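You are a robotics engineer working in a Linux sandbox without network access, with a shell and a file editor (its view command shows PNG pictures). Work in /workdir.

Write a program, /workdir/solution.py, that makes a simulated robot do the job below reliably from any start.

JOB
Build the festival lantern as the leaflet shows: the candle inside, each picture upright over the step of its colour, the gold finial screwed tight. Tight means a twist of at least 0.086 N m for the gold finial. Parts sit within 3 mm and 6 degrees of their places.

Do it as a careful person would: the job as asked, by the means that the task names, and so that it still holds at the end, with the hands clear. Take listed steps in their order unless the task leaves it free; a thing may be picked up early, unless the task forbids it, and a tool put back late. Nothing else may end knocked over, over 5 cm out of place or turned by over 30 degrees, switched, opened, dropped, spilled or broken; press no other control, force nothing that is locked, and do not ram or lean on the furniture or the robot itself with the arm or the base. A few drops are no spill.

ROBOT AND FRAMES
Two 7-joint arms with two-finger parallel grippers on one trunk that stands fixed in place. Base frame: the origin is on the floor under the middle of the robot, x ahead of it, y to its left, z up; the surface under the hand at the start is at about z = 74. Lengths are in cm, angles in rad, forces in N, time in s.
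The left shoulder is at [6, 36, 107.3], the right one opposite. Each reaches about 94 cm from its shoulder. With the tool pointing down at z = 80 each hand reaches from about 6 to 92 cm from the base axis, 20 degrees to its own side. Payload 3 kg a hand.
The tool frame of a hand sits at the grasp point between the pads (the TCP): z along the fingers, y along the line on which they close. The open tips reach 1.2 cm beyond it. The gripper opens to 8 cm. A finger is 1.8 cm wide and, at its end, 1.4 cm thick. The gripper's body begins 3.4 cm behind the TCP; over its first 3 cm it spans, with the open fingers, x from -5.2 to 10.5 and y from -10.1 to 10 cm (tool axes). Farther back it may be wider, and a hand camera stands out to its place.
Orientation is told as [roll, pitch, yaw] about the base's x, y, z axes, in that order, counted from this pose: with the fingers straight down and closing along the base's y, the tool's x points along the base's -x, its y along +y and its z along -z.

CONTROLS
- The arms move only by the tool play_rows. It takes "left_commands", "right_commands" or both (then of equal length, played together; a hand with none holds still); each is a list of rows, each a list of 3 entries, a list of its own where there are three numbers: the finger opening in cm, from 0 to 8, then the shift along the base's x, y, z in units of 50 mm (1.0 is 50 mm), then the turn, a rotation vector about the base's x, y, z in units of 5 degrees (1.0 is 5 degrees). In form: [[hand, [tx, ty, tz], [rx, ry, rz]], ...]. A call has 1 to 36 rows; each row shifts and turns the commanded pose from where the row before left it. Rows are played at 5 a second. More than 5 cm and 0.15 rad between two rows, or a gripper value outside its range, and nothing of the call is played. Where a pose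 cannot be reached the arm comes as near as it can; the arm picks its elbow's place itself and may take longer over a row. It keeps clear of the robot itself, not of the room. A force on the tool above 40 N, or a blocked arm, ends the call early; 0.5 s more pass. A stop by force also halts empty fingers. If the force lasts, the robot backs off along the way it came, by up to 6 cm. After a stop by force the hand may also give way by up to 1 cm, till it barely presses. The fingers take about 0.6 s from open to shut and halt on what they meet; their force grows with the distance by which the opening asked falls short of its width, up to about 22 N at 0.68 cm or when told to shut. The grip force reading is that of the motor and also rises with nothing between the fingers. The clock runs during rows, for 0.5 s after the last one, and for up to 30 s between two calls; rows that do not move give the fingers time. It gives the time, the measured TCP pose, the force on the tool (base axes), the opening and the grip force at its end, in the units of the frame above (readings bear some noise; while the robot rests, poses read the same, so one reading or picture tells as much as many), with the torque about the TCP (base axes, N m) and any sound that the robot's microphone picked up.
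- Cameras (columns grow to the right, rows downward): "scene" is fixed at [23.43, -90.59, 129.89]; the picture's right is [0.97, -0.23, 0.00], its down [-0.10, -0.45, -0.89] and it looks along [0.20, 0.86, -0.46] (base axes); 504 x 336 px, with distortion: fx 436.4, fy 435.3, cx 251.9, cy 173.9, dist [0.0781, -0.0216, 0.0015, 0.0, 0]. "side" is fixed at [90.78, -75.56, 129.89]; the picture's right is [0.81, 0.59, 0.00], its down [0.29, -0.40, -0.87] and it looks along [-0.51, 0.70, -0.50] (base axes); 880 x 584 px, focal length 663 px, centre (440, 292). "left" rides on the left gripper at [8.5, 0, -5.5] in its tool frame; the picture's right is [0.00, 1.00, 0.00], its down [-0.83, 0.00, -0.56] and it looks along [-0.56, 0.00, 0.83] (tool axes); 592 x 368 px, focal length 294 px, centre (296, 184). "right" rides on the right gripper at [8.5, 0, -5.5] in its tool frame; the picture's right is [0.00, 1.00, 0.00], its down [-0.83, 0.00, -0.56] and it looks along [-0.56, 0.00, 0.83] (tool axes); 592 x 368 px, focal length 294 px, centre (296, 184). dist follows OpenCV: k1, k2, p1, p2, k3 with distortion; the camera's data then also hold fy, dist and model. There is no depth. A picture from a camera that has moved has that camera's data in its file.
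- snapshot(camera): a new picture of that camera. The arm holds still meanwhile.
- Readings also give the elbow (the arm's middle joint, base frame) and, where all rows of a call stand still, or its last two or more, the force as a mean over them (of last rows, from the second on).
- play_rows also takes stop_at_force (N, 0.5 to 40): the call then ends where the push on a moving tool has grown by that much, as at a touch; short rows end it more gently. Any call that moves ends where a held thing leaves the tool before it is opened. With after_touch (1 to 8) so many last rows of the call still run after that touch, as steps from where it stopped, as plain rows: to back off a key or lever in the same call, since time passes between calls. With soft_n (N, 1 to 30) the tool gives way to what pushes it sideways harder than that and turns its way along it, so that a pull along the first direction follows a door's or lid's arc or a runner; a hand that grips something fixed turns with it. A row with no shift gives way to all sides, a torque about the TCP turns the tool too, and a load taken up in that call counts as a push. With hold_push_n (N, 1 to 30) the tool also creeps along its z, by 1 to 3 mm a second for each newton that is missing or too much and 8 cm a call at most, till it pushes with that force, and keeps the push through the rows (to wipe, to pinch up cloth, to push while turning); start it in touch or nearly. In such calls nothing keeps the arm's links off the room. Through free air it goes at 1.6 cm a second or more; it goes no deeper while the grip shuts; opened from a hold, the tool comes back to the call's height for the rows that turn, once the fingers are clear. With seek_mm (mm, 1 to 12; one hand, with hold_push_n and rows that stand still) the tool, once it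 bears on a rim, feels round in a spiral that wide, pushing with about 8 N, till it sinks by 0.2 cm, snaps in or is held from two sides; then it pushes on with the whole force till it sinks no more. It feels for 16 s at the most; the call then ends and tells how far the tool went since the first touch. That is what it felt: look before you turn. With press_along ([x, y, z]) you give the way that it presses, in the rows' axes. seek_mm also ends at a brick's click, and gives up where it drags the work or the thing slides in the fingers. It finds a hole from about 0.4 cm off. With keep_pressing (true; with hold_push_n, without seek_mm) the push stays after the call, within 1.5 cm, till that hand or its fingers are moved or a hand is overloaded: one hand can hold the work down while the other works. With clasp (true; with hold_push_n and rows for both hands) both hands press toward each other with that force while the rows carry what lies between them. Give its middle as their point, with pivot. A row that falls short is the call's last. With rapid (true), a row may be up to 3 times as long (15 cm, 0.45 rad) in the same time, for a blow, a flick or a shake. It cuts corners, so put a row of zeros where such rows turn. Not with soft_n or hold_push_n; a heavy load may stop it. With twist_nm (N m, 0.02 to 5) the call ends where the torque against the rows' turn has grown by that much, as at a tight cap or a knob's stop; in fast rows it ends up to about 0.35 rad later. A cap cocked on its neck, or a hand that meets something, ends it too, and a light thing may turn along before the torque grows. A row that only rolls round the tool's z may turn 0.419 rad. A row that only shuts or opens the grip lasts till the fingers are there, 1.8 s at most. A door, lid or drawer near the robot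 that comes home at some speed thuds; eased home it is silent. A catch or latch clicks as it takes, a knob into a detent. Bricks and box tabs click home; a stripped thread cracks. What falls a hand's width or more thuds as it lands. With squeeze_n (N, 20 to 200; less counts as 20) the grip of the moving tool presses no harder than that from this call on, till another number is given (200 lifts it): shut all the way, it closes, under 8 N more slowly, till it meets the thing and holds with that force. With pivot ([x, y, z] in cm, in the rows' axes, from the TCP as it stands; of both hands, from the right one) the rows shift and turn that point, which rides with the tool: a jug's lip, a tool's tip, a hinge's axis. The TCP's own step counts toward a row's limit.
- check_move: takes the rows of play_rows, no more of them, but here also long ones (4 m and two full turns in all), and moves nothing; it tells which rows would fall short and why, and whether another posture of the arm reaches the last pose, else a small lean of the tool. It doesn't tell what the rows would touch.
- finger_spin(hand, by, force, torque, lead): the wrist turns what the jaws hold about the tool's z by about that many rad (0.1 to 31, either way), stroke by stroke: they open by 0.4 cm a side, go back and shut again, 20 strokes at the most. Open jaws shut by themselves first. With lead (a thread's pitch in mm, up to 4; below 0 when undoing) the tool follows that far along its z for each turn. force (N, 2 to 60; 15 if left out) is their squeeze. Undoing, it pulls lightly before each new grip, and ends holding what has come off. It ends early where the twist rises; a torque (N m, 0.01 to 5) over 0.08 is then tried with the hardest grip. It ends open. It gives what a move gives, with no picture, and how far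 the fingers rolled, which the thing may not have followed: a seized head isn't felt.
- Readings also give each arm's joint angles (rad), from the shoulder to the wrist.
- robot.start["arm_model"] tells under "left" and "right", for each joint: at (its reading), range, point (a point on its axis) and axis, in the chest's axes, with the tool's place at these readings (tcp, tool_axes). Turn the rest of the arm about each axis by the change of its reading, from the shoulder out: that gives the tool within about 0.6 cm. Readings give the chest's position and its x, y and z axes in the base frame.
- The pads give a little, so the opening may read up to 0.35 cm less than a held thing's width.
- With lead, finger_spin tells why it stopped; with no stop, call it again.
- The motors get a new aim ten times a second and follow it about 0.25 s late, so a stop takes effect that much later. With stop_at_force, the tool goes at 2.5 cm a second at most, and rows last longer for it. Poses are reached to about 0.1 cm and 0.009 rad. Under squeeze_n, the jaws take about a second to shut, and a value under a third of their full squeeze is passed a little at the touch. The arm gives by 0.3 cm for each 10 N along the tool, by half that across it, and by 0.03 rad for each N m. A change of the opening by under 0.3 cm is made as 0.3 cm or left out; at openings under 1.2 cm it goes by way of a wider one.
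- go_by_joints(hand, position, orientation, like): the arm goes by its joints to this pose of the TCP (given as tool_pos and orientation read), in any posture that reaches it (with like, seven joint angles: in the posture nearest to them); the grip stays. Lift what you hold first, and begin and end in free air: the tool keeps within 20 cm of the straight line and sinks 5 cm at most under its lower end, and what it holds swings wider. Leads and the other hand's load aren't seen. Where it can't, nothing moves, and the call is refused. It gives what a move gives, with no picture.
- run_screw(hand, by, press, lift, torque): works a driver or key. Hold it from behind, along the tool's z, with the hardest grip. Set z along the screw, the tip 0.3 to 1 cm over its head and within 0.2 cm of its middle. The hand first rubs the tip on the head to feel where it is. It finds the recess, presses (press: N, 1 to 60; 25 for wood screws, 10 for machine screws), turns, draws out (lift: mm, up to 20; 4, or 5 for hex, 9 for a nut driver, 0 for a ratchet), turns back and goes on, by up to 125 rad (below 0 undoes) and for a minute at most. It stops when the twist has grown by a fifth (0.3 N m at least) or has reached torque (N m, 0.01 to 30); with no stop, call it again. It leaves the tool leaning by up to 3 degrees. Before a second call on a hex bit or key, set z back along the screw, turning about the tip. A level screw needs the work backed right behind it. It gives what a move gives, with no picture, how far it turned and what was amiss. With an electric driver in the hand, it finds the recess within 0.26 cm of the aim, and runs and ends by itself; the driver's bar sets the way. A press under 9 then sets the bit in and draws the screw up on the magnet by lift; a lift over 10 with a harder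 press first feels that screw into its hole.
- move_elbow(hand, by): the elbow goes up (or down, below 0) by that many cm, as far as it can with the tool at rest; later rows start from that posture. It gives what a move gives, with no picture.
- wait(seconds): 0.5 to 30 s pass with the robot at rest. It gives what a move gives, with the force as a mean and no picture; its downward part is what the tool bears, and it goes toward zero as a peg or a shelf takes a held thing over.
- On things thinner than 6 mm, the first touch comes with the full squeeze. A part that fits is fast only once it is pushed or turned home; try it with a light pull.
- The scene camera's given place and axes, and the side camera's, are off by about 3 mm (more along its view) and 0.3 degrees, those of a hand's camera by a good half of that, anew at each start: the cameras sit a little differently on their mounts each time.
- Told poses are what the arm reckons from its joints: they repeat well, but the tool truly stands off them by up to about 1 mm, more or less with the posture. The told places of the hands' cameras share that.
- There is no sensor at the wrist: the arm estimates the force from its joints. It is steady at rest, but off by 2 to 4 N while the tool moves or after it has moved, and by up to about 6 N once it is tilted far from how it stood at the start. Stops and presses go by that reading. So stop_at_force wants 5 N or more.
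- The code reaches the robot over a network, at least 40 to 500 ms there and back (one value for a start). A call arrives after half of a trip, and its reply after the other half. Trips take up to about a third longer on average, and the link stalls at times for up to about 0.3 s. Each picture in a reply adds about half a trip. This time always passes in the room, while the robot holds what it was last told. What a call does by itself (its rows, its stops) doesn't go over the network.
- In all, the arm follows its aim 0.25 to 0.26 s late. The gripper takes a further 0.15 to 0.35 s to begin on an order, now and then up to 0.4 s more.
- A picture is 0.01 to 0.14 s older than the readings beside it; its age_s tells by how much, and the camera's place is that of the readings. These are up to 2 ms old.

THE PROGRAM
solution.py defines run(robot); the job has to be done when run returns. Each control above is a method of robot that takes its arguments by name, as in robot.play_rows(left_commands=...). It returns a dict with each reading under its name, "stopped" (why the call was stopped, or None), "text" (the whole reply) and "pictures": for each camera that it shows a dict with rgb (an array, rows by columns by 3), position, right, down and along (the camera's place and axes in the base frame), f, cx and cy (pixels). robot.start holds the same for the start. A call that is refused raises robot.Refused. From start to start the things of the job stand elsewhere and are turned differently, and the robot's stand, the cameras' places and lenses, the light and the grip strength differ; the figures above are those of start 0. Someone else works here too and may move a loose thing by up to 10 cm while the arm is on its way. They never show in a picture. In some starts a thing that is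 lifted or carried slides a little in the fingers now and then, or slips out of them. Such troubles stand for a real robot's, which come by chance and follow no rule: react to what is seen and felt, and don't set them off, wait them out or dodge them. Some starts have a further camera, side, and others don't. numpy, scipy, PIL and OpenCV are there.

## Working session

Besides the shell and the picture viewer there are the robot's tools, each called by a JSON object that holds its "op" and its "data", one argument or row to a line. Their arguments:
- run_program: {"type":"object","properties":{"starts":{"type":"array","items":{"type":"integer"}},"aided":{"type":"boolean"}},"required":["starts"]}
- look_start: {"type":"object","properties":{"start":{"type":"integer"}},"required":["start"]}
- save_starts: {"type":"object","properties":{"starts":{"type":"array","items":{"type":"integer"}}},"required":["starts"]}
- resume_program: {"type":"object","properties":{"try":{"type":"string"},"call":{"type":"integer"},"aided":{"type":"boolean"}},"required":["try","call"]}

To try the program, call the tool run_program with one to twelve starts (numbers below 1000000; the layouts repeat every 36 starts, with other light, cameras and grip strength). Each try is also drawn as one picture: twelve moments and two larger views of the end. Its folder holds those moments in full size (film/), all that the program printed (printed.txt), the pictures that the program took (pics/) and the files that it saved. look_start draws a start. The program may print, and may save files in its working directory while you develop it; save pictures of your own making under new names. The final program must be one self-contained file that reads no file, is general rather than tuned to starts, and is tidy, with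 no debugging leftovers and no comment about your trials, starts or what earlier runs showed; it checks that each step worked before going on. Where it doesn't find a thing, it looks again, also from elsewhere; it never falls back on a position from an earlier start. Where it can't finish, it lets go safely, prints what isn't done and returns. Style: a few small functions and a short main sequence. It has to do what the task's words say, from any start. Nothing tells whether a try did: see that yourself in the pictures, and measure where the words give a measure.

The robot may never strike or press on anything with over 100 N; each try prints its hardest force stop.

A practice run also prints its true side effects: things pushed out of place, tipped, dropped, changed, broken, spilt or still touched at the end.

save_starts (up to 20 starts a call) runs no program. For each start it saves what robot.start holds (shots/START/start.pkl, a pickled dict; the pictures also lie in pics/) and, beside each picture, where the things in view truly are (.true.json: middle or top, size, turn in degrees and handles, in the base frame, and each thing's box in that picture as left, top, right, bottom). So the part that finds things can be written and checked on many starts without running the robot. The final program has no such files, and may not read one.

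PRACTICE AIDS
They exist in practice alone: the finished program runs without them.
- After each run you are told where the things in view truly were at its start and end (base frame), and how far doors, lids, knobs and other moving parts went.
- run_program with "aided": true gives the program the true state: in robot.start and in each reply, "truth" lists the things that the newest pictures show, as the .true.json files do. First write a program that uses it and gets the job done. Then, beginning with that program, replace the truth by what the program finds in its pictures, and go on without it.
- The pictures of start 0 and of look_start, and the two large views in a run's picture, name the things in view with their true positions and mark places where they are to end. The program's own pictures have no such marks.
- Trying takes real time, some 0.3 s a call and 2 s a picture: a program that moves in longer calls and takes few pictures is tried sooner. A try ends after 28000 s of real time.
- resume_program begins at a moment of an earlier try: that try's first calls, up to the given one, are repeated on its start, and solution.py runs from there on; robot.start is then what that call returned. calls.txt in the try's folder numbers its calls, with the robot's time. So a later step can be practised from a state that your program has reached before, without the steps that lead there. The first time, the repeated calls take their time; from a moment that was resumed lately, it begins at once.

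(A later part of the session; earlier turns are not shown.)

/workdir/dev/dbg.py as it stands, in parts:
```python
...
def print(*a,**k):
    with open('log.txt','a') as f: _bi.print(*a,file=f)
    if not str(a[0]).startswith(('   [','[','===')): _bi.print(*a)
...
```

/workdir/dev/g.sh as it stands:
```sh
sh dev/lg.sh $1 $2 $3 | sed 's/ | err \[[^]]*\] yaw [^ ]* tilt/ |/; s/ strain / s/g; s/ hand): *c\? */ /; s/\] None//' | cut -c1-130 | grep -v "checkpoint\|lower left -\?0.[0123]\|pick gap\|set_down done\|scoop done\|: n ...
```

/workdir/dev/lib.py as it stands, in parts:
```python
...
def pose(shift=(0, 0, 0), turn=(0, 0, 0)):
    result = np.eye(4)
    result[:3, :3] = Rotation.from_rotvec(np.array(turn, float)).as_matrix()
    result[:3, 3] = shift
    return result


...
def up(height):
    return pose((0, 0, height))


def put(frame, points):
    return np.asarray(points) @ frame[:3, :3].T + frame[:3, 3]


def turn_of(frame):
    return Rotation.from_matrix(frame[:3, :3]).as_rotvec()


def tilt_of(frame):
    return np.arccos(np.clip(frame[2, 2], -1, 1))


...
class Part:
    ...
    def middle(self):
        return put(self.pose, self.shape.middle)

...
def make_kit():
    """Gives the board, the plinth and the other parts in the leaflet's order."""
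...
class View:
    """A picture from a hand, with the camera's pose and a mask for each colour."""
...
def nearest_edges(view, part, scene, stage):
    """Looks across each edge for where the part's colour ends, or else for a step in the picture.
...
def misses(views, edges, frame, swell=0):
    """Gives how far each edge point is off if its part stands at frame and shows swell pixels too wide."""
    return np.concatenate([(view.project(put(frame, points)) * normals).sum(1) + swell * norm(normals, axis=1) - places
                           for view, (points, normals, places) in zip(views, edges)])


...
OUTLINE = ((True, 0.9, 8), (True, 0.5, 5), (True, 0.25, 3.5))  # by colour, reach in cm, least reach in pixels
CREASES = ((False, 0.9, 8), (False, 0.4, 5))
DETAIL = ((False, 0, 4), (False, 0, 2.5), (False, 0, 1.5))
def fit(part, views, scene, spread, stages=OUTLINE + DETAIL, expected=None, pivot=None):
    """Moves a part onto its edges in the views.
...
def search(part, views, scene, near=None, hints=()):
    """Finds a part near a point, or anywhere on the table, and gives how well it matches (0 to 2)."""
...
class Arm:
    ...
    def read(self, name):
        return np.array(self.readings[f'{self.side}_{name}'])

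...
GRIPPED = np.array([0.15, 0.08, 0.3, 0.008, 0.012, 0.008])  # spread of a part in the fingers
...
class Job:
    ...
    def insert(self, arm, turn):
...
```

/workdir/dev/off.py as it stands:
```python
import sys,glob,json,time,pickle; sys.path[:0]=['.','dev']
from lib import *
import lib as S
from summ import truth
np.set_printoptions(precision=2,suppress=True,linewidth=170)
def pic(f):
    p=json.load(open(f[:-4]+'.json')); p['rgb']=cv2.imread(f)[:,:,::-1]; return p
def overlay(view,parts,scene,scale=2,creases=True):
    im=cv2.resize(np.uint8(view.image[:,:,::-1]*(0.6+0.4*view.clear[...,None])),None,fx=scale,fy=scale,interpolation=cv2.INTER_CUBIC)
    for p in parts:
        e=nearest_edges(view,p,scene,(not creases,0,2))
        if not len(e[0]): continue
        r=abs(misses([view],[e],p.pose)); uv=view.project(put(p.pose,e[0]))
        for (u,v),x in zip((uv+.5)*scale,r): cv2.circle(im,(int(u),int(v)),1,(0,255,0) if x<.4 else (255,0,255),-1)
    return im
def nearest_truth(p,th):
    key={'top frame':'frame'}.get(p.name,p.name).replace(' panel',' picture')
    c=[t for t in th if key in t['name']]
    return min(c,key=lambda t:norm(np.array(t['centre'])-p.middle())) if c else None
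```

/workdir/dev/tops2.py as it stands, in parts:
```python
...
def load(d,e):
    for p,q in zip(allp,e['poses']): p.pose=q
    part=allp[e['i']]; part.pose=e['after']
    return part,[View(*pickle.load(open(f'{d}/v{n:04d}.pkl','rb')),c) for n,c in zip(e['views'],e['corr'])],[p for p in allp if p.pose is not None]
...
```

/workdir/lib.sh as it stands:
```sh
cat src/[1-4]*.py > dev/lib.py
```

```bash
cd /workdir && cat dev/inhand.py | head -40; python - <<'E'
import glob,re,collections
import numpy as np
st=collections.defaultdict(list)
for f in sorted(glob.glob('runs/0[3-5]*/log.txt')):
    for l in open(f):
        m=re.search(r'\[(\d+)\] fit (.*) \(held\) d=\[(.*?)\].*err \[(.*?)\]',l)
        if m:
            e=np.array(m[4].split(),float); d=np.array(m[3].split(),float); k=m[2].split()[-1] if 'panel' in m[2] else m[2]
            st[k].append((f[5:-8],int(m[1]),e,d))
for k,v in st.items():
    E=np.array([x[2] for x in v]); med=np.median(E,0)
    print(k,len(v),'median',med)
    for r,n,e,d in v:
        if np.linalg.norm(e-med)>0.45 or np.linalg.norm(d[:3])>0.6: print('   ',r,n,(e-med).round(2),'d',d.round(2))
E
```

```text
from sh import *
def inhand(run):
    shots=pickle.load(open(f'{run}/shots.pkl','rb')); last=None
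    for f in sorted(glob.glob(f'{run}/v*.pkl')):
        p,g=pickle.load(open(f,'rb')); n=int(f[-8:-4])
        if not p.get('truth') or not any(abs(g-w)<.15 for w in(.3,1.8,3.75,2.2,3.6,2.4)): continue
        v=View(p,g,np.eye(4)); th=p['truth']; th=th['things'] if isinstance(th,dict) else th
        t=min((t for t in th if 'centre' in t and 'board' not in t['name']),key=lambda t:norm(put(inv(v.tool),t['centre'])-(0,0,4)))
        c=put(inv(v.tool),t['centre'])
        if norm(c[:2])>3 or c[2]>7: continue
        if last is None or last[0]!=t['name'] or norm(c-last[1])>.16: print(n,t['name'],c,'tilt',t['tilt'],'tool lean',round(np.degrees(tilt_of(v.tool@DOWN)),1),'gap',g)
        last=(t['name'],c)
for r in sys.argv[1:]: print(r); inhand(glob.glob(f'runs/{r}*')[0])
candle 93 median [ 0.03  0.11 -0.06]
    033_start33 29 [ 0.01 -0.44 -0.12] d [ 0. -0. -0. -0.  0. -0.]
    042_start1 62 [ 0.2  -0.2  -0.08] d [-0.52  0.    0.37  0.01 -0.01 -0.  ]
    043_start67 29 [ 0.21 -0.23  0.02] d [ 0.19  0.   -1.11  0.   -0.02 -0.  ]
post 383 median [ 0.    0.   -0.06]
    030_start3 86 [0.05 0.36 1.77] d [-0.03 -0.02  0.02  0.01  0.   -0.  ]
    030_start3 88 [0.07 0.44 1.46] d [-0.03 -0.   -0.1  -0.    0.    0.  ]
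    033_start0 89 [-0.16  0.11  1.97] d [-0.25  0.21 -0.26  0.    0.01 -0.  ]
    033_start6 97 [-0.08 -0.14  0.66] d [-0.01 -0.   -0.65 -0.    0.01  0.  ]
    033_start6 99 [-0.06  0.16  0.77] d [-0.34 -0.01  0.12  0.    0.01 -0.  ]
    033_start6 105 [-0.03 -0.03  0.14] d [-0.05 -0.02 -0.71 -0.    0.01  0.01]
    047_start75 72 [-0.09 -0.39  1.91] d [ 0.18 -0.12 -0.4  -0.   -0.01 -0.  ]
    047_start85 57 [0.05 0.35 0.13] d [-0.68 -0.01  0.53 -0.    0.02  0.  ]
    048_start29 97 [-0.13 -0.    2.2 ] d [ 0.25  0.02  0.08 -0.   -0.01  0.  ]
    048_start4 483 [ 1.93 -0.19  0.69] d [-0.04 -0.02 -0.09  0.    0.    0.01]
    048_start4 486 [ 1.78 -0.17  0.7 ] d [ 0.16 -0.06  0.09 -0.   -0.01 -0.01]
    048_start4 626 [0.1  0.29 0.12] d [-0.34 -0.    0.78 -0.    0.01 -0.  ]
    052_start33 697 [ 1.64 -0.97 -0.16] d [-0.14  0.1   0.11 -0.    0.    0.  ]
    052_start33 700 [ 1.51 -0.93 -0.38] d [ 0.17 -0.12 -0.06 -0.   -0.01 -0.  ]
    052_start33 733 [-0.16 -0.19  0.4 ] d [ 0.   -0.01 -0.03 -0.   -0.    0.  ]
    052_start33 1039 [ 0.99  0.05 -0.01] d [ 0.37  0.01  0.14  0.01 -0.02 -0.  ]
    052_start33 1042 [ 0.54  0.65 -0.21] d [-0.24 -0.06 -0.2  -0.   -0.   -0.01]
    052_start33 1127 [-0.34  0.03  0.3 ] d [-0.03  0.01  0.17  0.   -0.    0.01]
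panel 384 median [0.01 0.01 0.13]
    033_start3 179 [-0.21 -0.05  1.47] d [-0.14 -0.03 -0.19 -0.    0.01  0.  ]
    042_start33 202 [-0.44  0.15  0.41] d [ 0.36 -0.56  0.47 -0.04 -0.01  0.  ]
    048_start2 202 [-0.2   0.04  1.22] d [-0.38  0.02 -0.5   0.    0.02 -0.  ]
    048_start2 241 [ 0.26  0.28 -1.28] d [ 0.15 -0.01 -0.39  0.    0.02  0.  ]
    048_start2 244 [ 0.28  0.07 -1.64] d [ 0.15  0.    0.27 -0.   -0.01  0.  ]
    048_start2 269 [0.76 0.32 1.87] d [ 0.16 -0.02 -0.24  0.    0.   -0.  ]
    048_start2 272 [-1.96  0.16 -0.86] d [ 0.05 -0.    0.08 -0.    0.    0.  ]
    048_start2 549 [ 0.27  0.67 -0.97] d [-0.12 -0.08  0.18 -0.    0.   -0.  ]
    048_start2 552 [-0.81  0.03 -0.59] d [-0.21  0.12  0.    0.01 -0.02  0.  ]
    048_start2 831 [ 0.3   0.15 -0.62] d [ 1.51 -0.04 -0.31 -0.    0.    0.  ]
    048_start2 834 [ 0.37  0.02 -0.9 ] d [-0.24  0.    0.12  0.   -0.02  0.  ]
    048_start29 251 [-0.33 -0.54 -1.34] d [ 0.75 -0.01 -0.54  0.   -0.02 -0.  ]
    048_start29 255 [ 0.27 -0.1  -1.18] d [ 0.23  0.04  0.05  0.    0.01 -0.  ]
    048_start29 389 [-0.44 -0.08  1.29] d [ 0.1  -0.07 -0.26 -0.01  0.   -0.  ]
    048_start29 577 [-0.52 -0.1   1.58] d [-0.33  0.06  0.1   0.   -0.    0.  ]
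    048_start29 580 [-0.65  0.    0.98] d [-0.47 -0.03  0.13  0.   -0.01 -0.  ]
    048_start33 362 [-0.25  0.11  1.28] d [-0.39  0.11 -0.42  0.01  0.02 -0.  ]
    048_start4 739 [-0.03  0.03 -0.13] d [ 1.7   0.01 -0.21  0.    0.    0.  ]
    048_start4 801 [-0.6  -0.07 -0.51] d [ 0.34  0.01 -0.42  0.   -0.    0.  ]
    048_start8 241 [ 0.13 -0.1  -0.6 ] d [ 0.91  0.05  0.11  0.   -0.01  0.  ]
    048_start8 244 [ 0.22  0.08 -0.65] d [ 0.03 -0.01 -0.01  0.    0.    0.  ]
    048_start8 398 [-0.24  0.33  2.1 ] d [ 0.06 -0.07  0.6   0.   -0.04 -0.01]
    048_start8 403 [-0.25  0.28  1.98] d [-0.07  0.01 -0.11 -0.    0.02  0.  ]
    051_start2 196 [-0.46 -0.02  0.32] d [ 0.05  0.03 -0.33  0.   -0.01 -0.  ]
    052_start13 472 [ 0.48 -0.04  0.07] d [ 0.08 -0.    0.09 -0.   -0.    0.  ]
    052_start8 186 [ 0.13 -0.02 -0.03] d [-0.28 -0.01  0.55  0.   -0.02  0.  ]
    059_start27 157 [-0.04  0.08  1.81] d [-0.06  0.06 -0.07  0.01  0.01  0.  ]
    059_start27 160 [-0.07 -0.26  1.37] d [-0.26 -0.04 -0.4  -0.01  0.01  0.  ]
top frame 43 median [ 0.03  0.05 -0.04]
    043_start66 281 [0.08 0.   0.06] d [ 0.06  0.06 -1.62  0.01 -0.01 -0.  ]
large roof 53 median [0.02 0.01 0.08]
small roof 33 median [0.01 0.03 0.01]
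    047_start75 375 [ 0.   -0.15  0.03] d [-0.1   0.01 -2.   -0.   -0.   -0.  ]
finial 37 median [ 0.01  0.   -0.01]
```

```bash
cd /workdir && cat dev/sh.py dev/ed.py; grep -h "grip=11\|grip=10\|grip=9" src_0*/1*.py | cut -c1-160; ls runs/047_start75 | head -5; du -sh runs
```

```text
# sh.py run out scale call[:k][:crop]...  overlay of the fits made at a call
from off import *
def load(run,n,k=-1):
    shots=pickle.load(open(f'{run}/shots.pkl','rb')); s=shots[n][k]
    plinth,parts=make_kit(); allp=[plinth]+parts
    for p,x in zip(allp,s['poses']): p.pose=x
    views=[]
    for v,c in zip(s['views'],s['corr']):
        p,g=pickle.load(open(f'{run}/v{v:04d}.pkl','rb')); views.append(View(p,g,c))
    return s,allp[s['i']],views,[p for p in allp if p.pose is not None]
def crop(view,part,scene,size=640,raw=False,margin=15):
    uv=view.project(part.corners()); H,W=view.clear.shape
    x0,y0=np.maximum(uv.min(0)-margin,0).astype(int); x1,y1=np.minimum(uv.max(0)+margin,(W,H)).astype(int)
    if x1-x0<10 or y1-y0<10: x0,y0,x1,y1=0,0,W,H
    sc=max(1,min(8,int(size/max(x1-x0,y1-y0))))
    im=overlay(view,[] if raw else [part],scene,sc)
    return im[y0*sc:y1*sc,x0*sc:x1*sc]
def sheet(ims,out,cols):
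    H=max(i.shape[0] for i in ims);W=max(i.shape[1] for i in ims)
    ims=[np.pad(i,((0,H-i.shape[0]+2),(0,W-i.shape[1]+2),(0,0))) for i in ims]
    while len(ims)%cols: ims.append(np.zeros_like(ims[0]))
    cv2.imwrite(out,np.vstack([np.hstack(ims[r:r+cols]) for r in range(0,len(ims),cols)]))
if __name__=='__main__':
    run=glob.glob(f'runs/{sys.argv[1]}*')[0]; ims=[]
    for a in sys.argv[4:]:
        a=a.split(':'); s,part,views,scene=load(run,int(a[0]),int(a[1]) if len(a)>1 and a[1] else -1)
        for v in views:
            mode=a[2] if len(a)>2 else ''
            im=overlay(v,[part] if mode=='f' else scene if mode=='a' else [],scene,max(1,int(sys.argv[3])//592)) if mode in('f','a','w') else crop(v,part,scene,int(sys.argv[3]),mode=='r')
            im=np.ascontiguousarray(im); cv2.putText(im,f'{a[0]} {part.name}',(3,14),0,.5,(255,255,255),1,cv2.LINE_AA); ims.append(im)
    sheet(ims,'dev/a.png',int(sys.argv[2]))
def sub(f,a,b):
    f={'g':'src/1_geometry.py','v':'src/2_vision.py','a':'src/3_arm.py','j':'src/4_job.py','d':'dev/dbg.py'}.get(f,f)
    s=open(f).read(); assert s.count(a)==1,(s.count(a),a); open(f,'w').write(s.replace(a,b))
def func(f,name,new):
    import re
    f={'g':'src/1_geometry.py','v':'src/2_vision.py','a':'src/3_arm.py','j':'src/4_job.py','d':'dev/dbg.py'}.get(f,f)
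    L=open(f).read().split('\n'); i=[k for k,l in enumerate(L) if re.match(rf'\s*def {name}\(',l)]; assert len(i)==1,(name,i); i=i[0]
    ind=len(L[i])-len(L[i].lstrip()); j=i+1
    while j<len(L) and (not L[j].strip() or len(L[j])-len(L[j].lstrip())>ind): j+=1
    while not L[j-1].strip(): j-=1
    L[i:j]=new.strip('\n').split('\n') if new.strip() else []
    open(f,'w').write('\n'.join(L))
    posts = [Part('post', post_shape(), 4, spin(k * QUARTER) @ pose((5, -5, FLOOR)), width=1.8, grip=11.5, depth=1.0,
    posts = [Part('post', post_shape(), 4, spin(k * QUARTER) @ pose((5, -5, FLOOR)), width=1.8, grip=11.5, depth=1.0,
    posts = [Part('post', post_shape(), 4, spin(k * QUARTER) @ pose((5, -5, FLOOR)), width=1.8, grip=11.5, depth=1.0,
    posts = [Part('post', post_shape(), 4, spin(k * QUARTER) @ pose((5, -5, FLOOR)), width=1.8, grip=11.5, depth=1.0,
    posts = [Part('post', post_shape(), 4, spin(k * QUARTER) @ pose((5, -5, FLOOR)), step=3, grip=11.5, depth=1.0,
    posts = [Part('post', post_shape(), 4, spin(k * QUARTER) @ pose((5, -5, FLOOR)), step=3, grip=11.5, depth=1.0,
    posts = [Part('post', post_shape(), 4, spin(k * QUARTER) @ pose((5, -5, FLOOR)), step=3, grip=11.5, depth=1.0,
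    posts = [Part('post', post_shape(), 4, spin(k * QUARTER) @ pose((5, -5, FLOOR)), step=3, grip=11.5, depth=1.0,
calls.txt
ck0014.pkl
ck0036.pkl
ck0060.pkl
ck0082.pkl
8.6G	runs
```

```bash
cd /workdir && cat > dev/held.py <<'E'
import sys,glob,re,pickle
sys.path.insert(0,'dev')
from lib import *
np.set_printoptions(precision=2,suppress=True,linewidth=200)
def cases(pat):
    out=[]
    for run in sorted(glob.glob(f'runs/{pat}')):
        try: shots=pickle.load(open(f'{run}/shots.pkl','rb')); L=open(f'{run}/log.txt').read().split('\n')
        except Exception: continue
        grasp=None
        for i,l in enumerate(L):
            m=re.search(r'\[(\d+)\] fit (.*) \(held\)',l)
            if not m or int(m[1]) not in shots: continue
            n=int(m[1]); s=shots[n][0]; p,g=pickle.load(open(f'{run}/v{s["views"][0]:04d}.pkl','rb'))
            tool=View(p,g,s['corr'][0]).tool
            first=any('pick gap' in x or 'lift gap' in x for x in L[i+1:i+2])
            if first: grasp=inv(s['before'])@tool
            if grasp is None or tilt_of(s['before'])>0.2: continue
            true=None; th=p.get('truth')
            if th:
                th=th['things'] if isinstance(th,dict) else th
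                key={'top frame':'frame'}.get(s['name'],s['name']).replace(' panel',' picture')
                c=[np.array(t['centre']) for t in th if key in t['name'] and 'centre' in t]
                if c: true=min(c,key=lambda c:norm(c-put(tool,(0,0,4))))
            out.append(dict(run=run,n=n,s=s,grasp=grasp,first=first,true=true))
    return out
def setup(c):
    board,plinth,parts=make_kit(); allp=[plinth]+parts; s=c['s']
    for p,x in zip(allp,s['poses']): p.pose=x
    p,g=pickle.load(open(f'{c["run"]}/v{s["views"][0]:04d}.pkl','rb'))
    return allp[s['i']],View(p,g,s['corr'][0]),[p for p in allp if p.pose is not None]
if __name__=='__main__':
    cs=sum((cases(p) for p in('033*','043*','047*','048_start2','048_start33','058*','059*')),[])
    pickle.dump(cs,open('dev/held.pkl','wb')); print(len(cs),Counter((c['s']['name'].split()[-1],c['true'] is not None) for c in cs))
E
sh lib.sh; python dev/held.py
```

```text
837 Counter({('post', True): 176, ('panel', True): 152, ('panel', False): 116, ('post', False): 100, ('roof', True): 71, ('roof', False): 51, ('candle', True): 41, ('frame', True): 33, ('finial', True): 26, ('finial', False): 25, ('frame', False): 24, ('candle', False): 22})
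```

```bash
cd /workdir && cat > dev/h1.py <<'E'
from held import *
import time
cs=pickle.load(open('dev/held.pkl','rb'))
def support(part,view,scene):
    r=[]
    for stage in ((True,0,3),(False,0,2)):
        e=nearest_edges(view,part,scene,stage); m=misses([view],[e],part.pose)*stage[2]
        r+=[np.nansum(np.exp(-(m/0.8)**2)),len(m)]
    return r
def show(c,off=0):
    part,view,scene=setup(c); exp=up(off)@view.tool@inv(c['grasp'])
    print(c['run'],c['n'],part.name,'true slide',None if c['true'] is None else put(exp,part.shape.middle)-c['true'])
    for s in np.arange(0,2.6,0.5):
        part.pose=e=up(-s)@exp
        fit(part,[view],scene,GRIPPED,OUTLINE+CREASES+DETAIL,e,c['grasp'])
        d=inv(exp)@part.pose; piv=inv(c['grasp'])@inv(e)@part.pose@c['grasp']; ch=np.r_[piv[:3,3],turn_of(piv)]/GRIPPED
        print('   ',s,d[:3,3],turn_of(d)*100,'sup',np.array(support(part,view,scene)),'prior',round(ch@ch,1))
if __name__=='__main__':
  for a in sys.argv[1:]:
    r,n=a.split(':')
    for c in cs:
        if c['run'].endswith(r) and c['n']==int(n): show(c)
E
cd dev && cd .. && PYTHONDONTWRITEBYTECODE=1 python dev/h1.py 059_start27:157 059_start27:160 033_start3:179 058_start23:196 058_start23:171 058_start12:213 058_start27:272 058_start23:279 033_start0:89 033_start6:99 047_start75:72
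```

```text
runs/033_start3 179 orange panel true slide [-0.12 -0.03  1.79]
    0.0 [-0.14 -0.03 -0.19] [-0.4   1.2   0.22] sup [17.5  46.   41.47 56.  ] prior 1.8
    0.5 [ 0.1  -0.03 -1.11] [-0.31 -1.43  0.05] sup [18.64 40.   46.58 50.  ] prior 5.8
    1.0 [-0.07 -0.04 -1.2 ] [-0.36  0.29 -0.12] sup [17.39 39.   45.32 49.  ] prior 0.8
    1.5 [ 0.02 -0.03 -1.36] [-0.34  0.26  0.07] sup [14.76 38.   45.11 48.  ] prior 0.5
    2.0 [ 0.07 -0.03 -1.56] [-0.34  0.73  0.19] sup [15.2  40.   44.41 50.  ] prior 3.2
    2.5 [ 0.14 -0.03 -1.93] [-0.36  0.03  0.03] sup [12.76 40.   31.72 50.  ] prior 4.2
runs/058_start23 196 blue panel true slide None
    0.0 [-0.05  0.02 -0.46] [-0.05 -0.07  0.15] sup [12.12 44.   34.56 56.  ] prior 2.6
    0.5 [ 0.12  0.   -1.02] [-0.08 -0.74 -0.18] sup [12.12 36.   43.22 49.  ] prior 3.6
    1.0 [-0.01 -0.   -1.08] [-0.06  0.59 -0.22] sup [12.92 36.   43.08 49.  ] prior 0.5
    1.5 [ 0.04 -0.   -1.19] [-0.05  0.81 -0.3 ] sup [12.47 36.   42.32 48.  ] prior 2.3
    2.0 [ 0.08  0.   -1.58] [-0.01 -0.26 -0.22] sup [10.32 36.   37.5  50.  ] prior 2.2
    2.5 [ 0.06  0.01 -2.35] [-0.04  0.03 -0.  ] sup [ 7.9  38.   32.34 61.  ] prior 0.5
runs/058_start23 171 orange panel true slide None
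    0.0 [ 0.    0.02 -0.16] [ 0.12 -0.05 -0.07] sup [21.71 44.   31.37 54.  ] prior 0.3
    0.5 [ 0.05  0.02 -0.33] [0.18 0.08 0.01] sup [23.59 46.   30.24 56.  ] prior 0.5
    1.0 [ 0.28  0.01 -0.97] [ 0.02 -1.82  0.02] sup [24.56 48.   23.78 58.  ] prior 3.1
    1.5 [ 0.3   0.01 -1.05] [ 0.02 -1.44  0.01] sup [25.09 50.   23.21 60.  ] prior 5.2
    2.0 [ 0.37  0.02 -1.29] [ 0.04 -1.25  0.07] sup [23.54 48.   19.07 58.  ] prior 10.0
    2.5 [ 0.8   0.02 -2.57] [-0.08 -3.42  0.31] sup [27.34 64.   11.03 74.  ] prior 20.3
runs/058_start12 213 orange panel true slide None
    0.0 [-0.53  0.01 -0.31] [-0.1   2.41 -0.07] sup [13.75 44.   39.27 54.  ] prior 9.7
    0.5 [-0.24 -0.   -1.24] [-0.07  0.3  -0.31] sup [21.1  50.   43.79 60.  ] prior 8.0
    1.0 [-0.22  0.01 -1.31] [-0.07  0.62 -0.05] sup [21.94 49.   40.69 59.  ] prior 2.3
    1.5 [-0.11  0.01 -1.68] [-0.09  0.12 -0.01] sup [25.18 49.   39.39 59.  ] prior 0.6
    2.0 [-0.09 -0.01 -1.79] [-0.09  0.49 -0.32] sup [26.4  52.   40.72 62.  ] prior 0.8
    2.5 [ 0.01 -0.01 -2.08] [-0.04 -0.28 -0.33] sup [26.79 50.   34.   60.  ] prior 2.3
runs/058_start27 272 blue panel true slide None
    0.0 [-0.19  0.01 -0.4 ] [ 0.43  1.52 -0.12] sup [21.38 44.   26.16 54.  ] prior 4.0
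    0.5 [-0.01  0.02 -0.96] [0.36 0.5  0.12] sup [24.46 46.   34.03 56.  ] prior 2.8
    1.0 [ 0.11  0.04 -1.3 ] [ 0.41 -0.94  0.37] sup [24.87 48.   46.17 58.  ] prior 2.2
    1.5 [ 0.14  0.04 -1.4 ] [ 0.39 -0.51  0.36] sup [25.57 48.   47.98 58.  ] prior 1.3
    2.0 [ 0.17  0.03 -1.52] [ 0.37 -0.    0.15] sup [26.59 48.   49.78 58.  ] prior 4.5
    2.5 [ 0.45  0.04 -2.33] [ 0.3  -2.88  0.36] sup [31.37 50.   44.38 60.  ] prior 9.0
runs/058_start23 279 yellow panel true slide None
    0.0 [ 0.08 -0.03  0.17] [-0.14  0.17 -0.26] sup [16.01 46.   44.84 56.  ] prior 0.6
    0.5 [ 0.13 -0.03 -0.11] [-0.12  0.68 -0.3 ] sup [15.47 45.   40.07 55.  ] prior 2.8
    1.0 [ 0.18 -0.01 -0.45] [-0.07  1.34 -0.  ] sup [15.12 46.   38.17 56.  ] prior 7.0
    1.5 [-0.06  0.   -1.53] [0.05 0.11 0.13] sup [12.13 36.   29.7  46.  ] prior 2.0
    2.0 [ 0.06 -0.   -1.86] [0.02 0.03 0.16] sup [12.19 36.   29.33 46.  ] prior 3.9
    2.5 [-0.24  0.01 -2.78] [ 0.35 -0.22 -0.27] sup [12.12 36.   24.63 46.  ] prior 7.2
runs/033_start0 89 post true slide [-0.37 -0.06  2.17]
    0.0 [-0.25  0.21 -0.26] [ 0.06  1.15 -0.28] sup [ 2.79 50.   23.08 85.  ] prior 8.8
    0.5 [-0.07  0.18 -0.33] [-0.2   0.52 -0.2 ] sup [ 3.18 52.   27.37 90.  ] prior 7.1
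    1.0 [-0.02  0.23 -1.44] [ 1.13 -0.17 -0.13] sup [ 3.42 37.   12.19 58.  ] prior 5.9
    1.5 [ 0.13  0.22 -1.54] [ 0.81 -0.04  0.09] sup [ 3.73 42.   13.15 61.  ] prior 4.6
    2.0 [ 0.03  0.2  -2.05] [0.59 0.   0.06] sup [ 3.73 45.   11.2  67.  ] prior 3.7
    2.5 [-0.09  0.18 -2.75] [ 0.03  0.96 -0.11] sup [ 3.81 50.   15.92 91.  ] prior 7.1
runs/033_start6 99 post true slide [ 0.01 -0.03  1.24]
    0.0 [-0.35 -0.01 -0.53] [ 0.11  2.4  -0.3 ] sup [ 3.88 57.   47.17 74.  ] prior 7.7
    0.5 [-0.23 -0.02 -1.21] [-0.14  0.74  0.04] sup [13.51 58.   60.27 77.  ] prior 6.9
    1.0 [-0.23 -0.02 -1.21] [-0.14  0.76  0.05] sup [13.42 58.   60.4  77.  ] prior 1.7
    1.5 [-0.22 -0.02 -1.22] [-0.13  0.79  0.05] sup [13.41 58.   60.51 77.  ] prior 2.1
    2.0 [-0.22 -0.02 -1.22] [-0.13  0.83  0.08] sup [13.31 58.   60.86 77.  ] prior 7.8
    2.5 [-0.03 -0.03 -2.58] [-0.09  0.09  0.03] sup [ 4.8 58.  42.1 83. ] prior 0.1
runs/047_start75 72 post true slide [ 0.01 -0.26  2.25]
    0.0 [ 0.18 -0.12 -0.4 ] [-0.36 -0.6  -0.14] sup [17.96 50.   40.48 69.  ] prior 3.8
    0.5 [ 0.19 -0.12 -0.4 ] [-0.37 -0.62 -0.14] sup [17.76 50.   40.17 69.  ] prior 2.2
    1.0 [ 0.05 -0.12 -1.47] [-0.29 -0.61  0.01] sup [21.5  41.   30.67 63.  ] prior 3.9
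    1.5 [ 0.08 -0.12 -1.49] [-0.29 -0.66  0.01] sup [20.8  41.   31.58 63.  ] prior 1.4
    2.0 [ 0.04 -0.13 -2.38] [-0.33 -0.58  0.03] sup [25.43 47.   40.89 70.  ] prior 3.0
    2.5 [-0.05 -0.13 -3.29] [-0.3   0.28 -0.05] sup [27.84 54.   30.02 79.  ] prior 8.1
```

```bash
cd /workdir && cat > dev/h2.py <<'E'
from held import *
cs=pickle.load(open('dev/held.pkl','rb'))
cs=[c for c in cs if 'panel' in c['s']['name'] and ('058' in c['run'] or '059' in c['run'])]
rng=np.random.default_rng(1)
pick=[c for c in cs if (c['run'][-2:],c['n']) in(('27',157),('27',160),('23',196),('23',171),('12',213),('12',210),('27',272),('27',270))]+[cs[k] for k in rng.choice(len(cs),14,replace=False)]
ims=[]
for c in pick:
    part,view,scene=setup(c); im=np.uint8(view.image[50:300,282:310]); im=cv2.resize(im,None,fx=2,fy=3,interpolation=cv2.INTER_CUBIC)
    cv2.putText(im,c['run'][-2:],(1,12),0,.45,(255,255,255),1); cv2.putText(im,str(c['n']),(1,26),0,.45,(255,255,255),1); ims.append(np.pad(im,((0,0),(0,2),(0,0))))
cv2.imwrite('dev/a.png',np.hstack(ims)[...,::-1])
E
python dev/h2.py
```

```text
(no output)
```

View /workdir/dev/a.png

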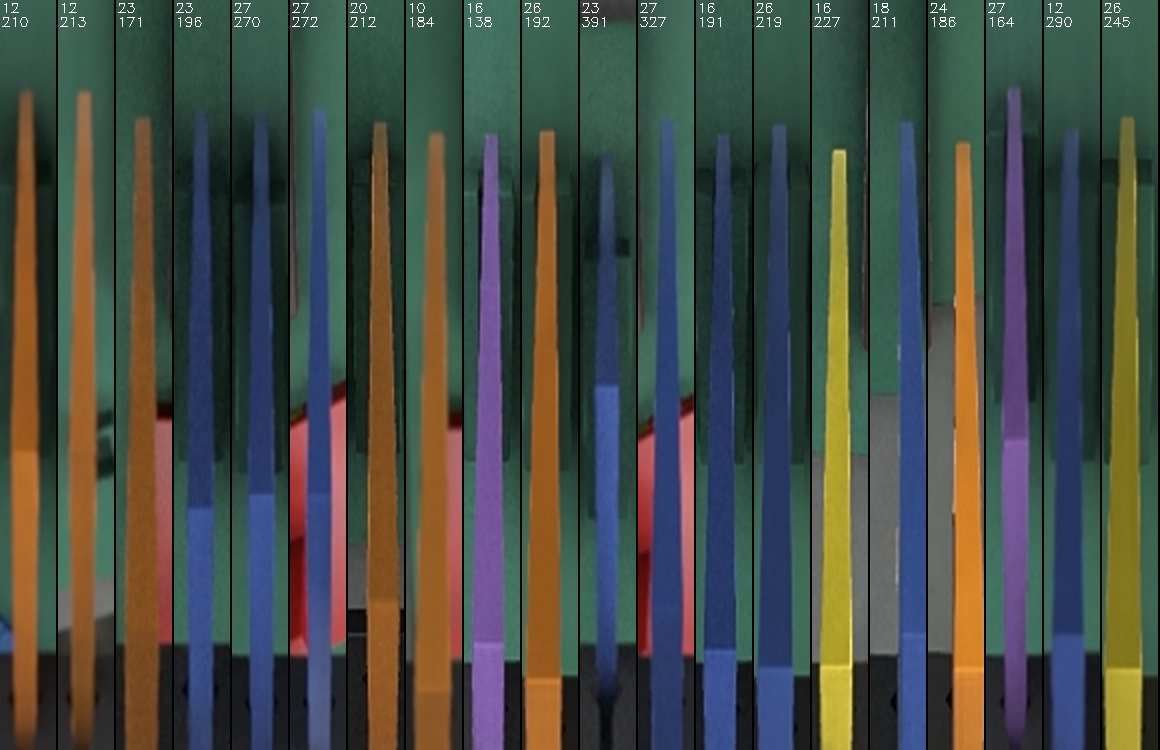

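```bash
cd /workdir && cat > dev/h3.py <<'E'
from held import *
cs=pickle.load(open('dev/held.pkl','rb')); k0=int(sys.argv[1]); out={}
for k,c in list(enumerate(cs))[k0::2]:
    if c['true'] is None and not('058' in c['run'] and ('panel' in c['s']['name'] or 'post' in c['s']['name'])): continue
    part,view,scene=setup(c); exp=view.tool@inv(c['grasp']); R=[]
    for s in np.arange(-1.8,2.5,0.6):
        part.pose=e=up(-s)@exp
        fit(part,[view],scene,GRIPPED,OUTLINE+CREASES+DETAIL,e,c['grasp'])
        piv=inv(c['grasp'])@inv(e)@part.pose@c['grasp']; ch=np.r_[piv[:3,3],turn_of(piv)]/GRIPPED
        ms=[misses([view],[nearest_edges(view,part,scene,st)],part.pose)*st[2] for st in((True,0,3),(False,0,1.5))]
        R.append(dict(s=s,d=put(exp,part.shape.middle)-part.middle(),ch=ch,ms=ms,pose=part.pose))
    out[k]=dict(R=R,true=None if c['true'] is None else put(exp,part.shape.middle)-c['true'])
    pickle.dump(out,open(f'dev/h3_{k0}.pkl','wb'))
E
export OMP_NUM_THREADS=1; (timeout 560 python dev/h3.py 0 & timeout 560 python dev/h3.py 1; wait); python -c "
import pickle
for k in 0,1: print(max(pickle.load(open(f'dev/h3_{k}.pkl','rb'))))"
```

```text
828
829
```

```bash
cd /workdir && cat > dev/h4.py <<'E'
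from held import *
cs=pickle.load(open('dev/held.pkl','rb')); D={}
for k in 0,1: D.update(pickle.load(open(f'dev/h3_{k}.pkl','rb')))
def cost(r,wc,wd,wp,ws,s):
    c,d=r['ms']
    f=lambda m,t:(np.where(np.isfinite(m),np.minimum((m/t)**2,1),1).sum()+3)/(len(m)+3)
    return wc*f(c,2.0)+wd*f(d,1.0)+wp*(r['ch']@r['ch'])+ws*(s>0.1)
def ev(w,kinds,verbose=False):
    errs=[]
    for k,e in D.items():
        c=cs[k]
        if e['true'] is None or c['s']['name'].split()[-1] not in kinds: continue
        if norm(e['true'][:2])>0.7 or e['true'][2]>2.0 or e['true'][2]<-.4: continue
        for off in range(4):
            R=e['R'][3-off:8-off]
            if e['true'][2]+0.6*off>2.3: continue
            b=min(range(5),key=lambda j:cost(R[j],*w,j*.6))
            er=R[b]['d'][2]-e['true'][2]; errs.append((off,er))
            if verbose and abs(er)>0.6: print(c['run'],c['n'],c['s']['name'],off,e['true'],R[b]['d'],[round(cost(R[j],*w,j*.6),2) for j in range(5)])
    E=np.array(errs); return [(int((abs(E[E[:,0]==o,1]-np.median(E[:,1]))>0.5).sum()),round(float(E[E[:,0]==o,1].std()),2)) for o in range(4)],len(E)
if __name__=='__main__':
  for kinds in (['panel'],['post'],['roof','frame','candle','finial']):
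    print(kinds)
    for w in [(0,1,0,0),(0,0,1,0),(1,1,0.02,0),(0,1,0.02,0.02),(1,1,0.02,0.05),(1,1,.05,.05),(0.5,1,.03,.03),(0,1,.05,.05),(1,0,.03,.03)]: print('  ',w,ev(w,kinds))
E
python dev/h4.py
```

```text
['panel']
   (0, 1, 0, 0) ([(1, 0.14), (3, 0.19), (20, 0.32), (23, 0.38)], 599)
   (0, 0, 1, 0) ([(35, 0.77), (44, 0.67), (37, 0.5), (26, 0.33)], 599)
   (1, 1, 0.02, 0) ([(1, 0.12), (7, 0.17), (13, 0.25), (13, 0.25)], 599)
   (0, 1, 0.02, 0.02) ([(0, 0.11), (8, 0.21), (16, 0.31), (8, 0.26)], 599)
   (1, 1, 0.02, 0.05) ([(0, 0.11), (9, 0.23), (27, 0.37), (11, 0.3)], 599)
   (1, 1, 0.05, 0.05) ([(0, 0.11), (14, 0.23), (14, 0.29), (12, 0.26)], 599)
   (0.5, 1, 0.03, 0.03) ([(0, 0.11), (12, 0.21), (12, 0.28), (8, 0.25)], 599)
   (0, 1, 0.05, 0.05) ([(0, 0.11), (14, 0.23), (14, 0.31), (9, 0.28)], 599)
   (1, 0, 0.03, 0.03) ([(9, 0.35), (35, 0.51), (27, 0.42), (19, 0.27)], 599)
['post']
   (0, 1, 0, 0) ([(3, 0.1), (3, 0.11), (12, 0.23), (25, 0.48)], 690)
   (0, 0, 1, 0) ([(91, 1.06), (65, 0.81), (46, 0.54), (18, 0.4)], 690)
   (1, 1, 0.02, 0) ([(2, 0.1), (4, 0.11), (7, 0.2), (13, 0.38)], 690)
   (0, 1, 0.02, 0.02) ([(5, 0.19), (6, 0.22), (12, 0.29), (22, 0.52)], 690)
   (1, 1, 0.02, 0.05) ([(2, 0.1), (3, 0.12), (7, 0.2), (13, 0.4)], 690)
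   (1, 1, 0.05, 0.05) ([(7, 0.21), (10, 0.25), (14, 0.31), (14, 0.4)], 690)
   (0.5, 1, 0.03, 0.03) ([(4, 0.17), (5, 0.2), (10, 0.27), (15, 0.44)], 690)
   (0, 1, 0.05, 0.05) ([(9, 0.28), (15, 0.36), (20, 0.38), (21, 0.52)], 690)
   (1, 0, 0.03, 0.03) ([(32, 0.73), (40, 0.72), (37, 0.48), (14, 0.36)], 690)
['roof', 'frame', 'candle', 'finial']
   (0, 1, 0, 0) ([(0, 0.08), (0, 0.08), (0, 0.08), (0, 0.08)], 674)
   (0, 0, 1, 0) ([(19, 0.62), (10, 0.41), (1, 0.11), (8, 0.38)], 674)
   (1, 1, 0.02, 0) ([(0, 0.08), (0, 0.08), (0, 0.08), (0, 0.08)], 674)
   (0, 1, 0.02, 0.02) ([(0, 0.08), (0, 0.08), (0, 0.08), (0, 0.08)], 674)
   (1, 1, 0.02, 0.05) ([(0, 0.08), (0, 0.08), (0, 0.08), (0, 0.08)], 674)
   (1, 1, 0.05, 0.05) ([(0, 0.08), (0, 0.08), (0, 0.08), (0, 0.08)], 674)
   (0.5, 1, 0.03, 0.03) ([(0, 0.08), (0, 0.08), (0, 0.08), (0, 0.08)], 674)
   (0, 1, 0.05, 0.05) ([(0, 0.08), (0, 0.08), (0, 0.08), (0, 0.08)], 674)
   (1, 0, 0.03, 0.03) ([(0, 0.08), (0, 0.08), (0, 0.08), (0, 0.08)], 674)
```

```bash
cd /workdir && cat > dev/h5.py <<'E'
from h4 import *
import h4
for kinds in (['panel'],['post']):
    print(ev((1,1,0.015,0.01),kinds,True))
E
python dev/h5.py | cut -c1-150
```

```text
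runs/033_start30 189 orange panel 1 [-0.17 -0.01  0.07] [ 0.02  0.   -0.58] [np.float64(0.35), np.float64(0.35), np.float64(0.44), np.float64(0.8), np
runs/043_start37 220 blue panel 2 [-0.05  0.05 -0.12] [-0.17  0.03 -0.93] [np.float64(0.37), np.float64(0.41), np.float64(0.39), np.float64(0.5), np.f
runs/043_start37 220 blue panel 3 [-0.05  0.05 -0.12] [-0.17  0.03 -0.93] [np.float64(0.48), np.float64(0.38), np.float64(0.41), np.float64(0.39), np.
runs/043_start49 217 orange panel 2 [-0.09 -0.14  0.11] [ 0.05  0.08 -0.96] [np.float64(0.44), np.float64(0.52), np.float64(0.49), np.float64(0.53), n
runs/043_start49 217 orange panel 3 [-0.09 -0.14  0.11] [ 0.05  0.08 -0.96] [np.float64(0.62), np.float64(0.45), np.float64(0.52), np.float64(0.49), n
runs/043_start66 196 orange panel 2 [-0.08 -0.06  0.09] [ 0.24  0.01 -0.91] [np.float64(0.42), np.float64(0.45), np.float64(0.43), np.float64(0.49), n
runs/047_start101 216 blue panel 2 [ 0.01  0.11 -0.18] [-0.18 -0.01 -1.02] [np.float64(0.49), np.float64(0.58), np.float64(0.58), np.float64(0.6), np.
runs/047_start101 216 blue panel 3 [ 0.01  0.11 -0.18] [-0.18 -0.01 -1.02] [np.float64(0.61), np.float64(0.5), np.float64(0.58), np.float64(0.58), np.
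runs/047_start104 265 yellow panel 1 [-0.11 -0.    0.14] [ 0.06  0.   -0.51] [np.float64(0.3), np.float64(0.3), np.float64(0.33), np.float64(1.07), np
runs/047_start73 184 orange panel 2 [-0.22 -0.06 -0.12] [-0.26  0.   -0.91] [np.float64(0.61), np.float64(0.68), np.float64(0.74), np.float64(0.81), n
runs/047_start73 184 orange panel 3 [-0.22 -0.06 -0.12] [-0.26  0.   -0.91] [np.float64(0.73), np.float64(0.62), np.float64(0.68), np.float64(0.74), n
runs/047_start75 197 orange panel 1 [-0.14  0.    0.05] [-0.16 -0.02 -0.58] [np.float64(0.27), np.float64(0.33), np.float64(0.5), np.float64(0.74), np
runs/047_start75 197 orange panel 2 [-0.14  0.    0.05] [-0.16 -0.02 -0.58] [np.float64(0.34), np.float64(0.28), np.float64(0.33), np.float64(0.5), np
runs/047_start75 197 orange panel 3 [-0.14  0.    0.05] [-0.16 -0.02 -0.58] [np.float64(0.5), np.float64(0.35), np.float64(0.28), np.float64(0.33), np
runs/047_start75 228 blue panel 1 [ 0.1  -0.16  0.16] [-0.08  0.01 -0.54] [np.float64(0.57), np.float64(0.67), np.float64(0.77), np.float64(1.13), np.
runs/047_start75 228 blue panel 2 [ 0.1  -0.16  0.16] [-0.2   0.01 -0.97] [np.float64(0.5), np.float64(0.58), np.float64(0.67), np.float64(0.77), np.f
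runs/047_start75 228 blue panel 3 [ 0.1  -0.16  0.16] [-0.2   0.01 -0.97] [np.float64(0.55), np.float64(0.51), np.float64(0.58), np.float64(0.67), np.
runs/047_start75 259 yellow panel 2 [ 0.05 -0.13  0.11] [-0.27 -0.   -0.93] [np.float64(0.54), np.float64(0.57), np.float64(0.55), np.float64(0.63), n
runs/047_start75 259 yellow panel 3 [ 0.05 -0.13  0.11] [-0.27 -0.   -0.93] [np.float64(0.65), np.float64(0.55), np.float64(0.57), np.float64(0.55), n
runs/047_start85 221 blue panel 1 [-0.07  0.    0.07] [ 0.05  0.01 -0.67] [np.float64(0.39), np.float64(0.42), np.float64(0.68), np.float64(1.03), np.
runs/047_start85 221 blue panel 2 [-0.07  0.    0.07] [ 0.05  0.01 -0.67] [np.float64(0.41), np.float64(0.4), np.float64(0.42), np.float64(0.68), np.f
runs/047_start85 221 blue panel 3 [-0.07  0.    0.07] [ 0.05  0.01 -0.67] [np.float64(0.56), np.float64(0.42), np.float64(0.4), np.float64(0.42), np.f
runs/043_start49 214 orange panel 1 [-0.16 -0.04  0.1 ] [ 0.03  0.02 -0.58] [np.float64(0.52), np.float64(0.55), np.float64(0.61), np.float64(0.96), n
runs/043_start49 214 orange panel 2 [-0.16 -0.04  0.1 ] [ 0.15 -0.   -1.05] [np.float64(0.43), np.float64(0.53), np.float64(0.55), np.float64(0.61), n
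runs/043_start49 214 orange panel 3 [-0.16 -0.04  0.1 ] [ 0.15 -0.   -1.05] [np.float64(0.56), np.float64(0.44), np.float64(0.53), np.float64(0.55), n
runs/043_start49 267 yellow panel 2 [-0.14 -0.08  0.14] [ 0.17  0.04 -0.87] [np.float64(0.36), np.float64(0.38), np.float64(0.42), np.float64(0.54), n
runs/043_start49 267 yellow panel 3 [-0.14 -0.08  0.14] [ 0.36 -0.   -1.63] [np.float64(0.37), np.float64(0.37), np.float64(0.38), np.float64(0.42), n
runs/047_start72 230 blue panel 2 [ 0.07  0.04 -0.03] [-0.29 -0.   -1.14] [np.float64(0.51), np.float64(0.54), np.float64(0.63), np.float64(0.7), np.f
runs/047_start72 230 blue panel 3 [ 0.07  0.04 -0.03] [-0.29 -0.   -1.14] [np.float64(0.6), np.float64(0.52), np.float64(0.54), np.float64(0.63), np.f
runs/047_start75 200 orange panel 1 [ 0.11 -0.18  0.13] [ 0.03 -0.19 -0.5 ] [np.float64(0.49), np.float64(0.53), np.float64(0.62), np.float64(0.82), n
runs/047_start75 200 orange panel 2 [ 0.11 -0.18  0.13] [ 0.03 -0.19 -0.5 ] [np.float64(0.55), np.float64(0.5), np.float64(0.53), np.float64(0.62), np
runs/047_start75 200 orange panel 3 [ 0.11 -0.18  0.13] [ 0.03 -0.19 -0.5 ] [np.float64(0.74), np.float64(0.56), np.float64(0.5), np.float64(0.53), np
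runs/047_start75 230 blue panel 2 [ 0.06 -0.13  0.15] [-0.14 -0.   -0.84] [np.float64(0.42), np.float64(0.47), np.float64(0.42), np.float64(0.48), np.
runs/047_start85 223 blue panel 1 [ 0.17  0.01 -0.01] [-0.02  0.01 -0.63] [np.float64(0.23), np.float64(0.25), np.float64(0.38), np.float64(0.5), np.f
runs/047_start85 223 blue panel 2 [ 0.17  0.01 -0.01] [-0.02  0.01 -0.63] [np.float64(0.32), np.float64(0.24), np.float64(0.25), np.float64(0.38), np.
runs/047_start85 223 blue panel 3 [ 0.17  0.01 -0.01] [-0.02  0.01 -0.63] [np.float64(0.47), np.float64(0.33), np.float64(0.24), np.float64(0.25), np.
([(1, 0.12), (6, 0.18), (13, 0.27), (11, 0.28)], 599)
runs/033_start30 99 post 3 [ 0.08  0.14 -0.16] [-0.02  0.15 -1.72] [np.float64(0.47), np.float64(1.13), np.float64(0.98), np.float64(0.96), np.float64
runs/043_start49 125 post 3 [ 0.13 -0.12 -0.16] [ 0.01  0.06 -1.81] [np.float64(0.34), np.float64(0.45), np.float64(0.99), np.float64(0.39), np.float6
runs/043_start66 117 post 2 [ 0.2  -0.03 -0.04] [-0.01  0.04 -1.19] [np.float64(0.57), np.float64(1.08), np.float64(0.76), np.float64(0.89), np.float6
runs/043_start66 117 post 3 [ 0.2  -0.03 -0.04] [-0.01  0.04 -1.19] [np.float64(0.58), np.float64(0.58), np.float64(1.08), np.float64(0.76), np.float6
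runs/047_start104 103 post 2 [ 0.03 -0.11 -0.13] [ 0.02  0.13 -1.2 ] [np.float64(0.42), np.float64(0.65), np.float64(0.67), np.float64(0.75), np.float
runs/047_start104 103 post 3 [ 0.03 -0.11 -0.13] [ 0.02  0.12 -1.8 ] [np.float64(0.38), np.float64(0.43), np.float64(0.65), np.float64(0.67), np.float
runs/047_start80 53 post 2 [-0.13 -0.01 -0.19] [-0.01  0.13 -1.13] [np.float64(0.53), np.float64(1.01), np.float64(0.78), np.float64(0.9), np.float64(
runs/047_start80 53 post 3 [-0.13 -0.01 -0.19] [-0.01  0.12 -1.74] [np.float64(0.51), np.float64(0.54), np.float64(1.01), np.float64(0.78), np.float64
runs/047_start85 57 post 0 [-0.12 -0.01 -0.37] [-0.03 -0.05  0.37] [np.float64(1.38), np.float64(1.09), np.float64(1.27), np.float64(1.29), np.float64
runs/047_start85 57 post 1 [-0.12 -0.01 -0.37] [-0.03 -0.05  0.37] [np.float64(1.37), np.float64(1.39), np.float64(1.09), np.float64(1.27), np.float64
runs/047_start85 57 post 2 [-0.12 -0.01 -0.37] [-0.03 -0.05  0.37] [np.float64(1.21), np.float64(1.38), np.float64(1.39), np.float64(1.09), np.float64
runs/047_start85 57 post 3 [-0.12 -0.01 -0.37] [-0.03 -0.05  0.37] [np.float64(1.47), np.float64(1.22), np.float64(1.38), np.float64(1.39), np.float64
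runs/047_start85 115 post 3 [-0.06  0.16 -0.19] [-0.01  0.24 -1.67] [np.float64(0.77), np.float64(1.3), np.float64(1.05), np.float64(1.02), np.float64
runs/048_start33 99 post 3 [-0.   -0.22 -0.03] [ 0.01  0.08 -1.44] [np.float64(0.71), np.float64(1.07), np.float64(0.93), np.float64(0.78), np.float64
runs/033_start3 53 post 3 [-0.09  0.02 -0.12] [-0.    0.12 -1.78] [np.float64(0.68), np.float64(1.32), np.float64(0.87), np.float64(0.8), np.float64(0
runs/033_start8 49 post 2 [ 0.13 -0.02 -0.14] [-0.02  0.14 -1.14] [np.float64(0.57), np.float64(0.86), np.float64(0.67), np.float64(1.08), np.float64(
runs/033_start8 49 post 3 [ 0.13 -0.02 -0.14] [-0.02  0.14 -1.73] [np.float64(0.54), np.float64(0.58), np.float64(0.86), np.float64(0.67), np.float64(
runs/043_start66 151 post 0 [ 0.09 -0.05 -0.01] [-0.02  0.03  0.63] [np.float64(1.09), np.float64(1.04), np.float64(1.2), np.float64(1.31), np.float64
runs/043_start66 151 post 1 [ 0.09 -0.05 -0.01] [-0.02  0.03  0.63] [np.float64(1.06), np.float64(1.1), np.float64(1.04), np.float64(1.2), np.float64(
runs/043_start66 151 post 2 [ 0.09 -0.05 -0.01] [-0.02  0.03  0.63] [np.float64(1.09), np.float64(1.07), np.float64(1.1), np.float64(1.04), np.float64
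runs/043_start66 151 post 3 [ 0.09 -0.05 -0.01] [-0.02  0.03  0.63] [np.float64(1.3), np.float64(1.1), np.float64(1.07), np.float64(1.1), np.float64(1
runs/047_start75 51 post 3 [ 0.01 -0.05 -0.11] [ 0.    0.22 -1.43] [np.float64(0.73), np.float64(0.94), np.float64(0.8), np.float64(1.05), np.float64(
([(2, 0.1), (4, 0.11), (7, 0.2), (13, 0.38)], 690)
```

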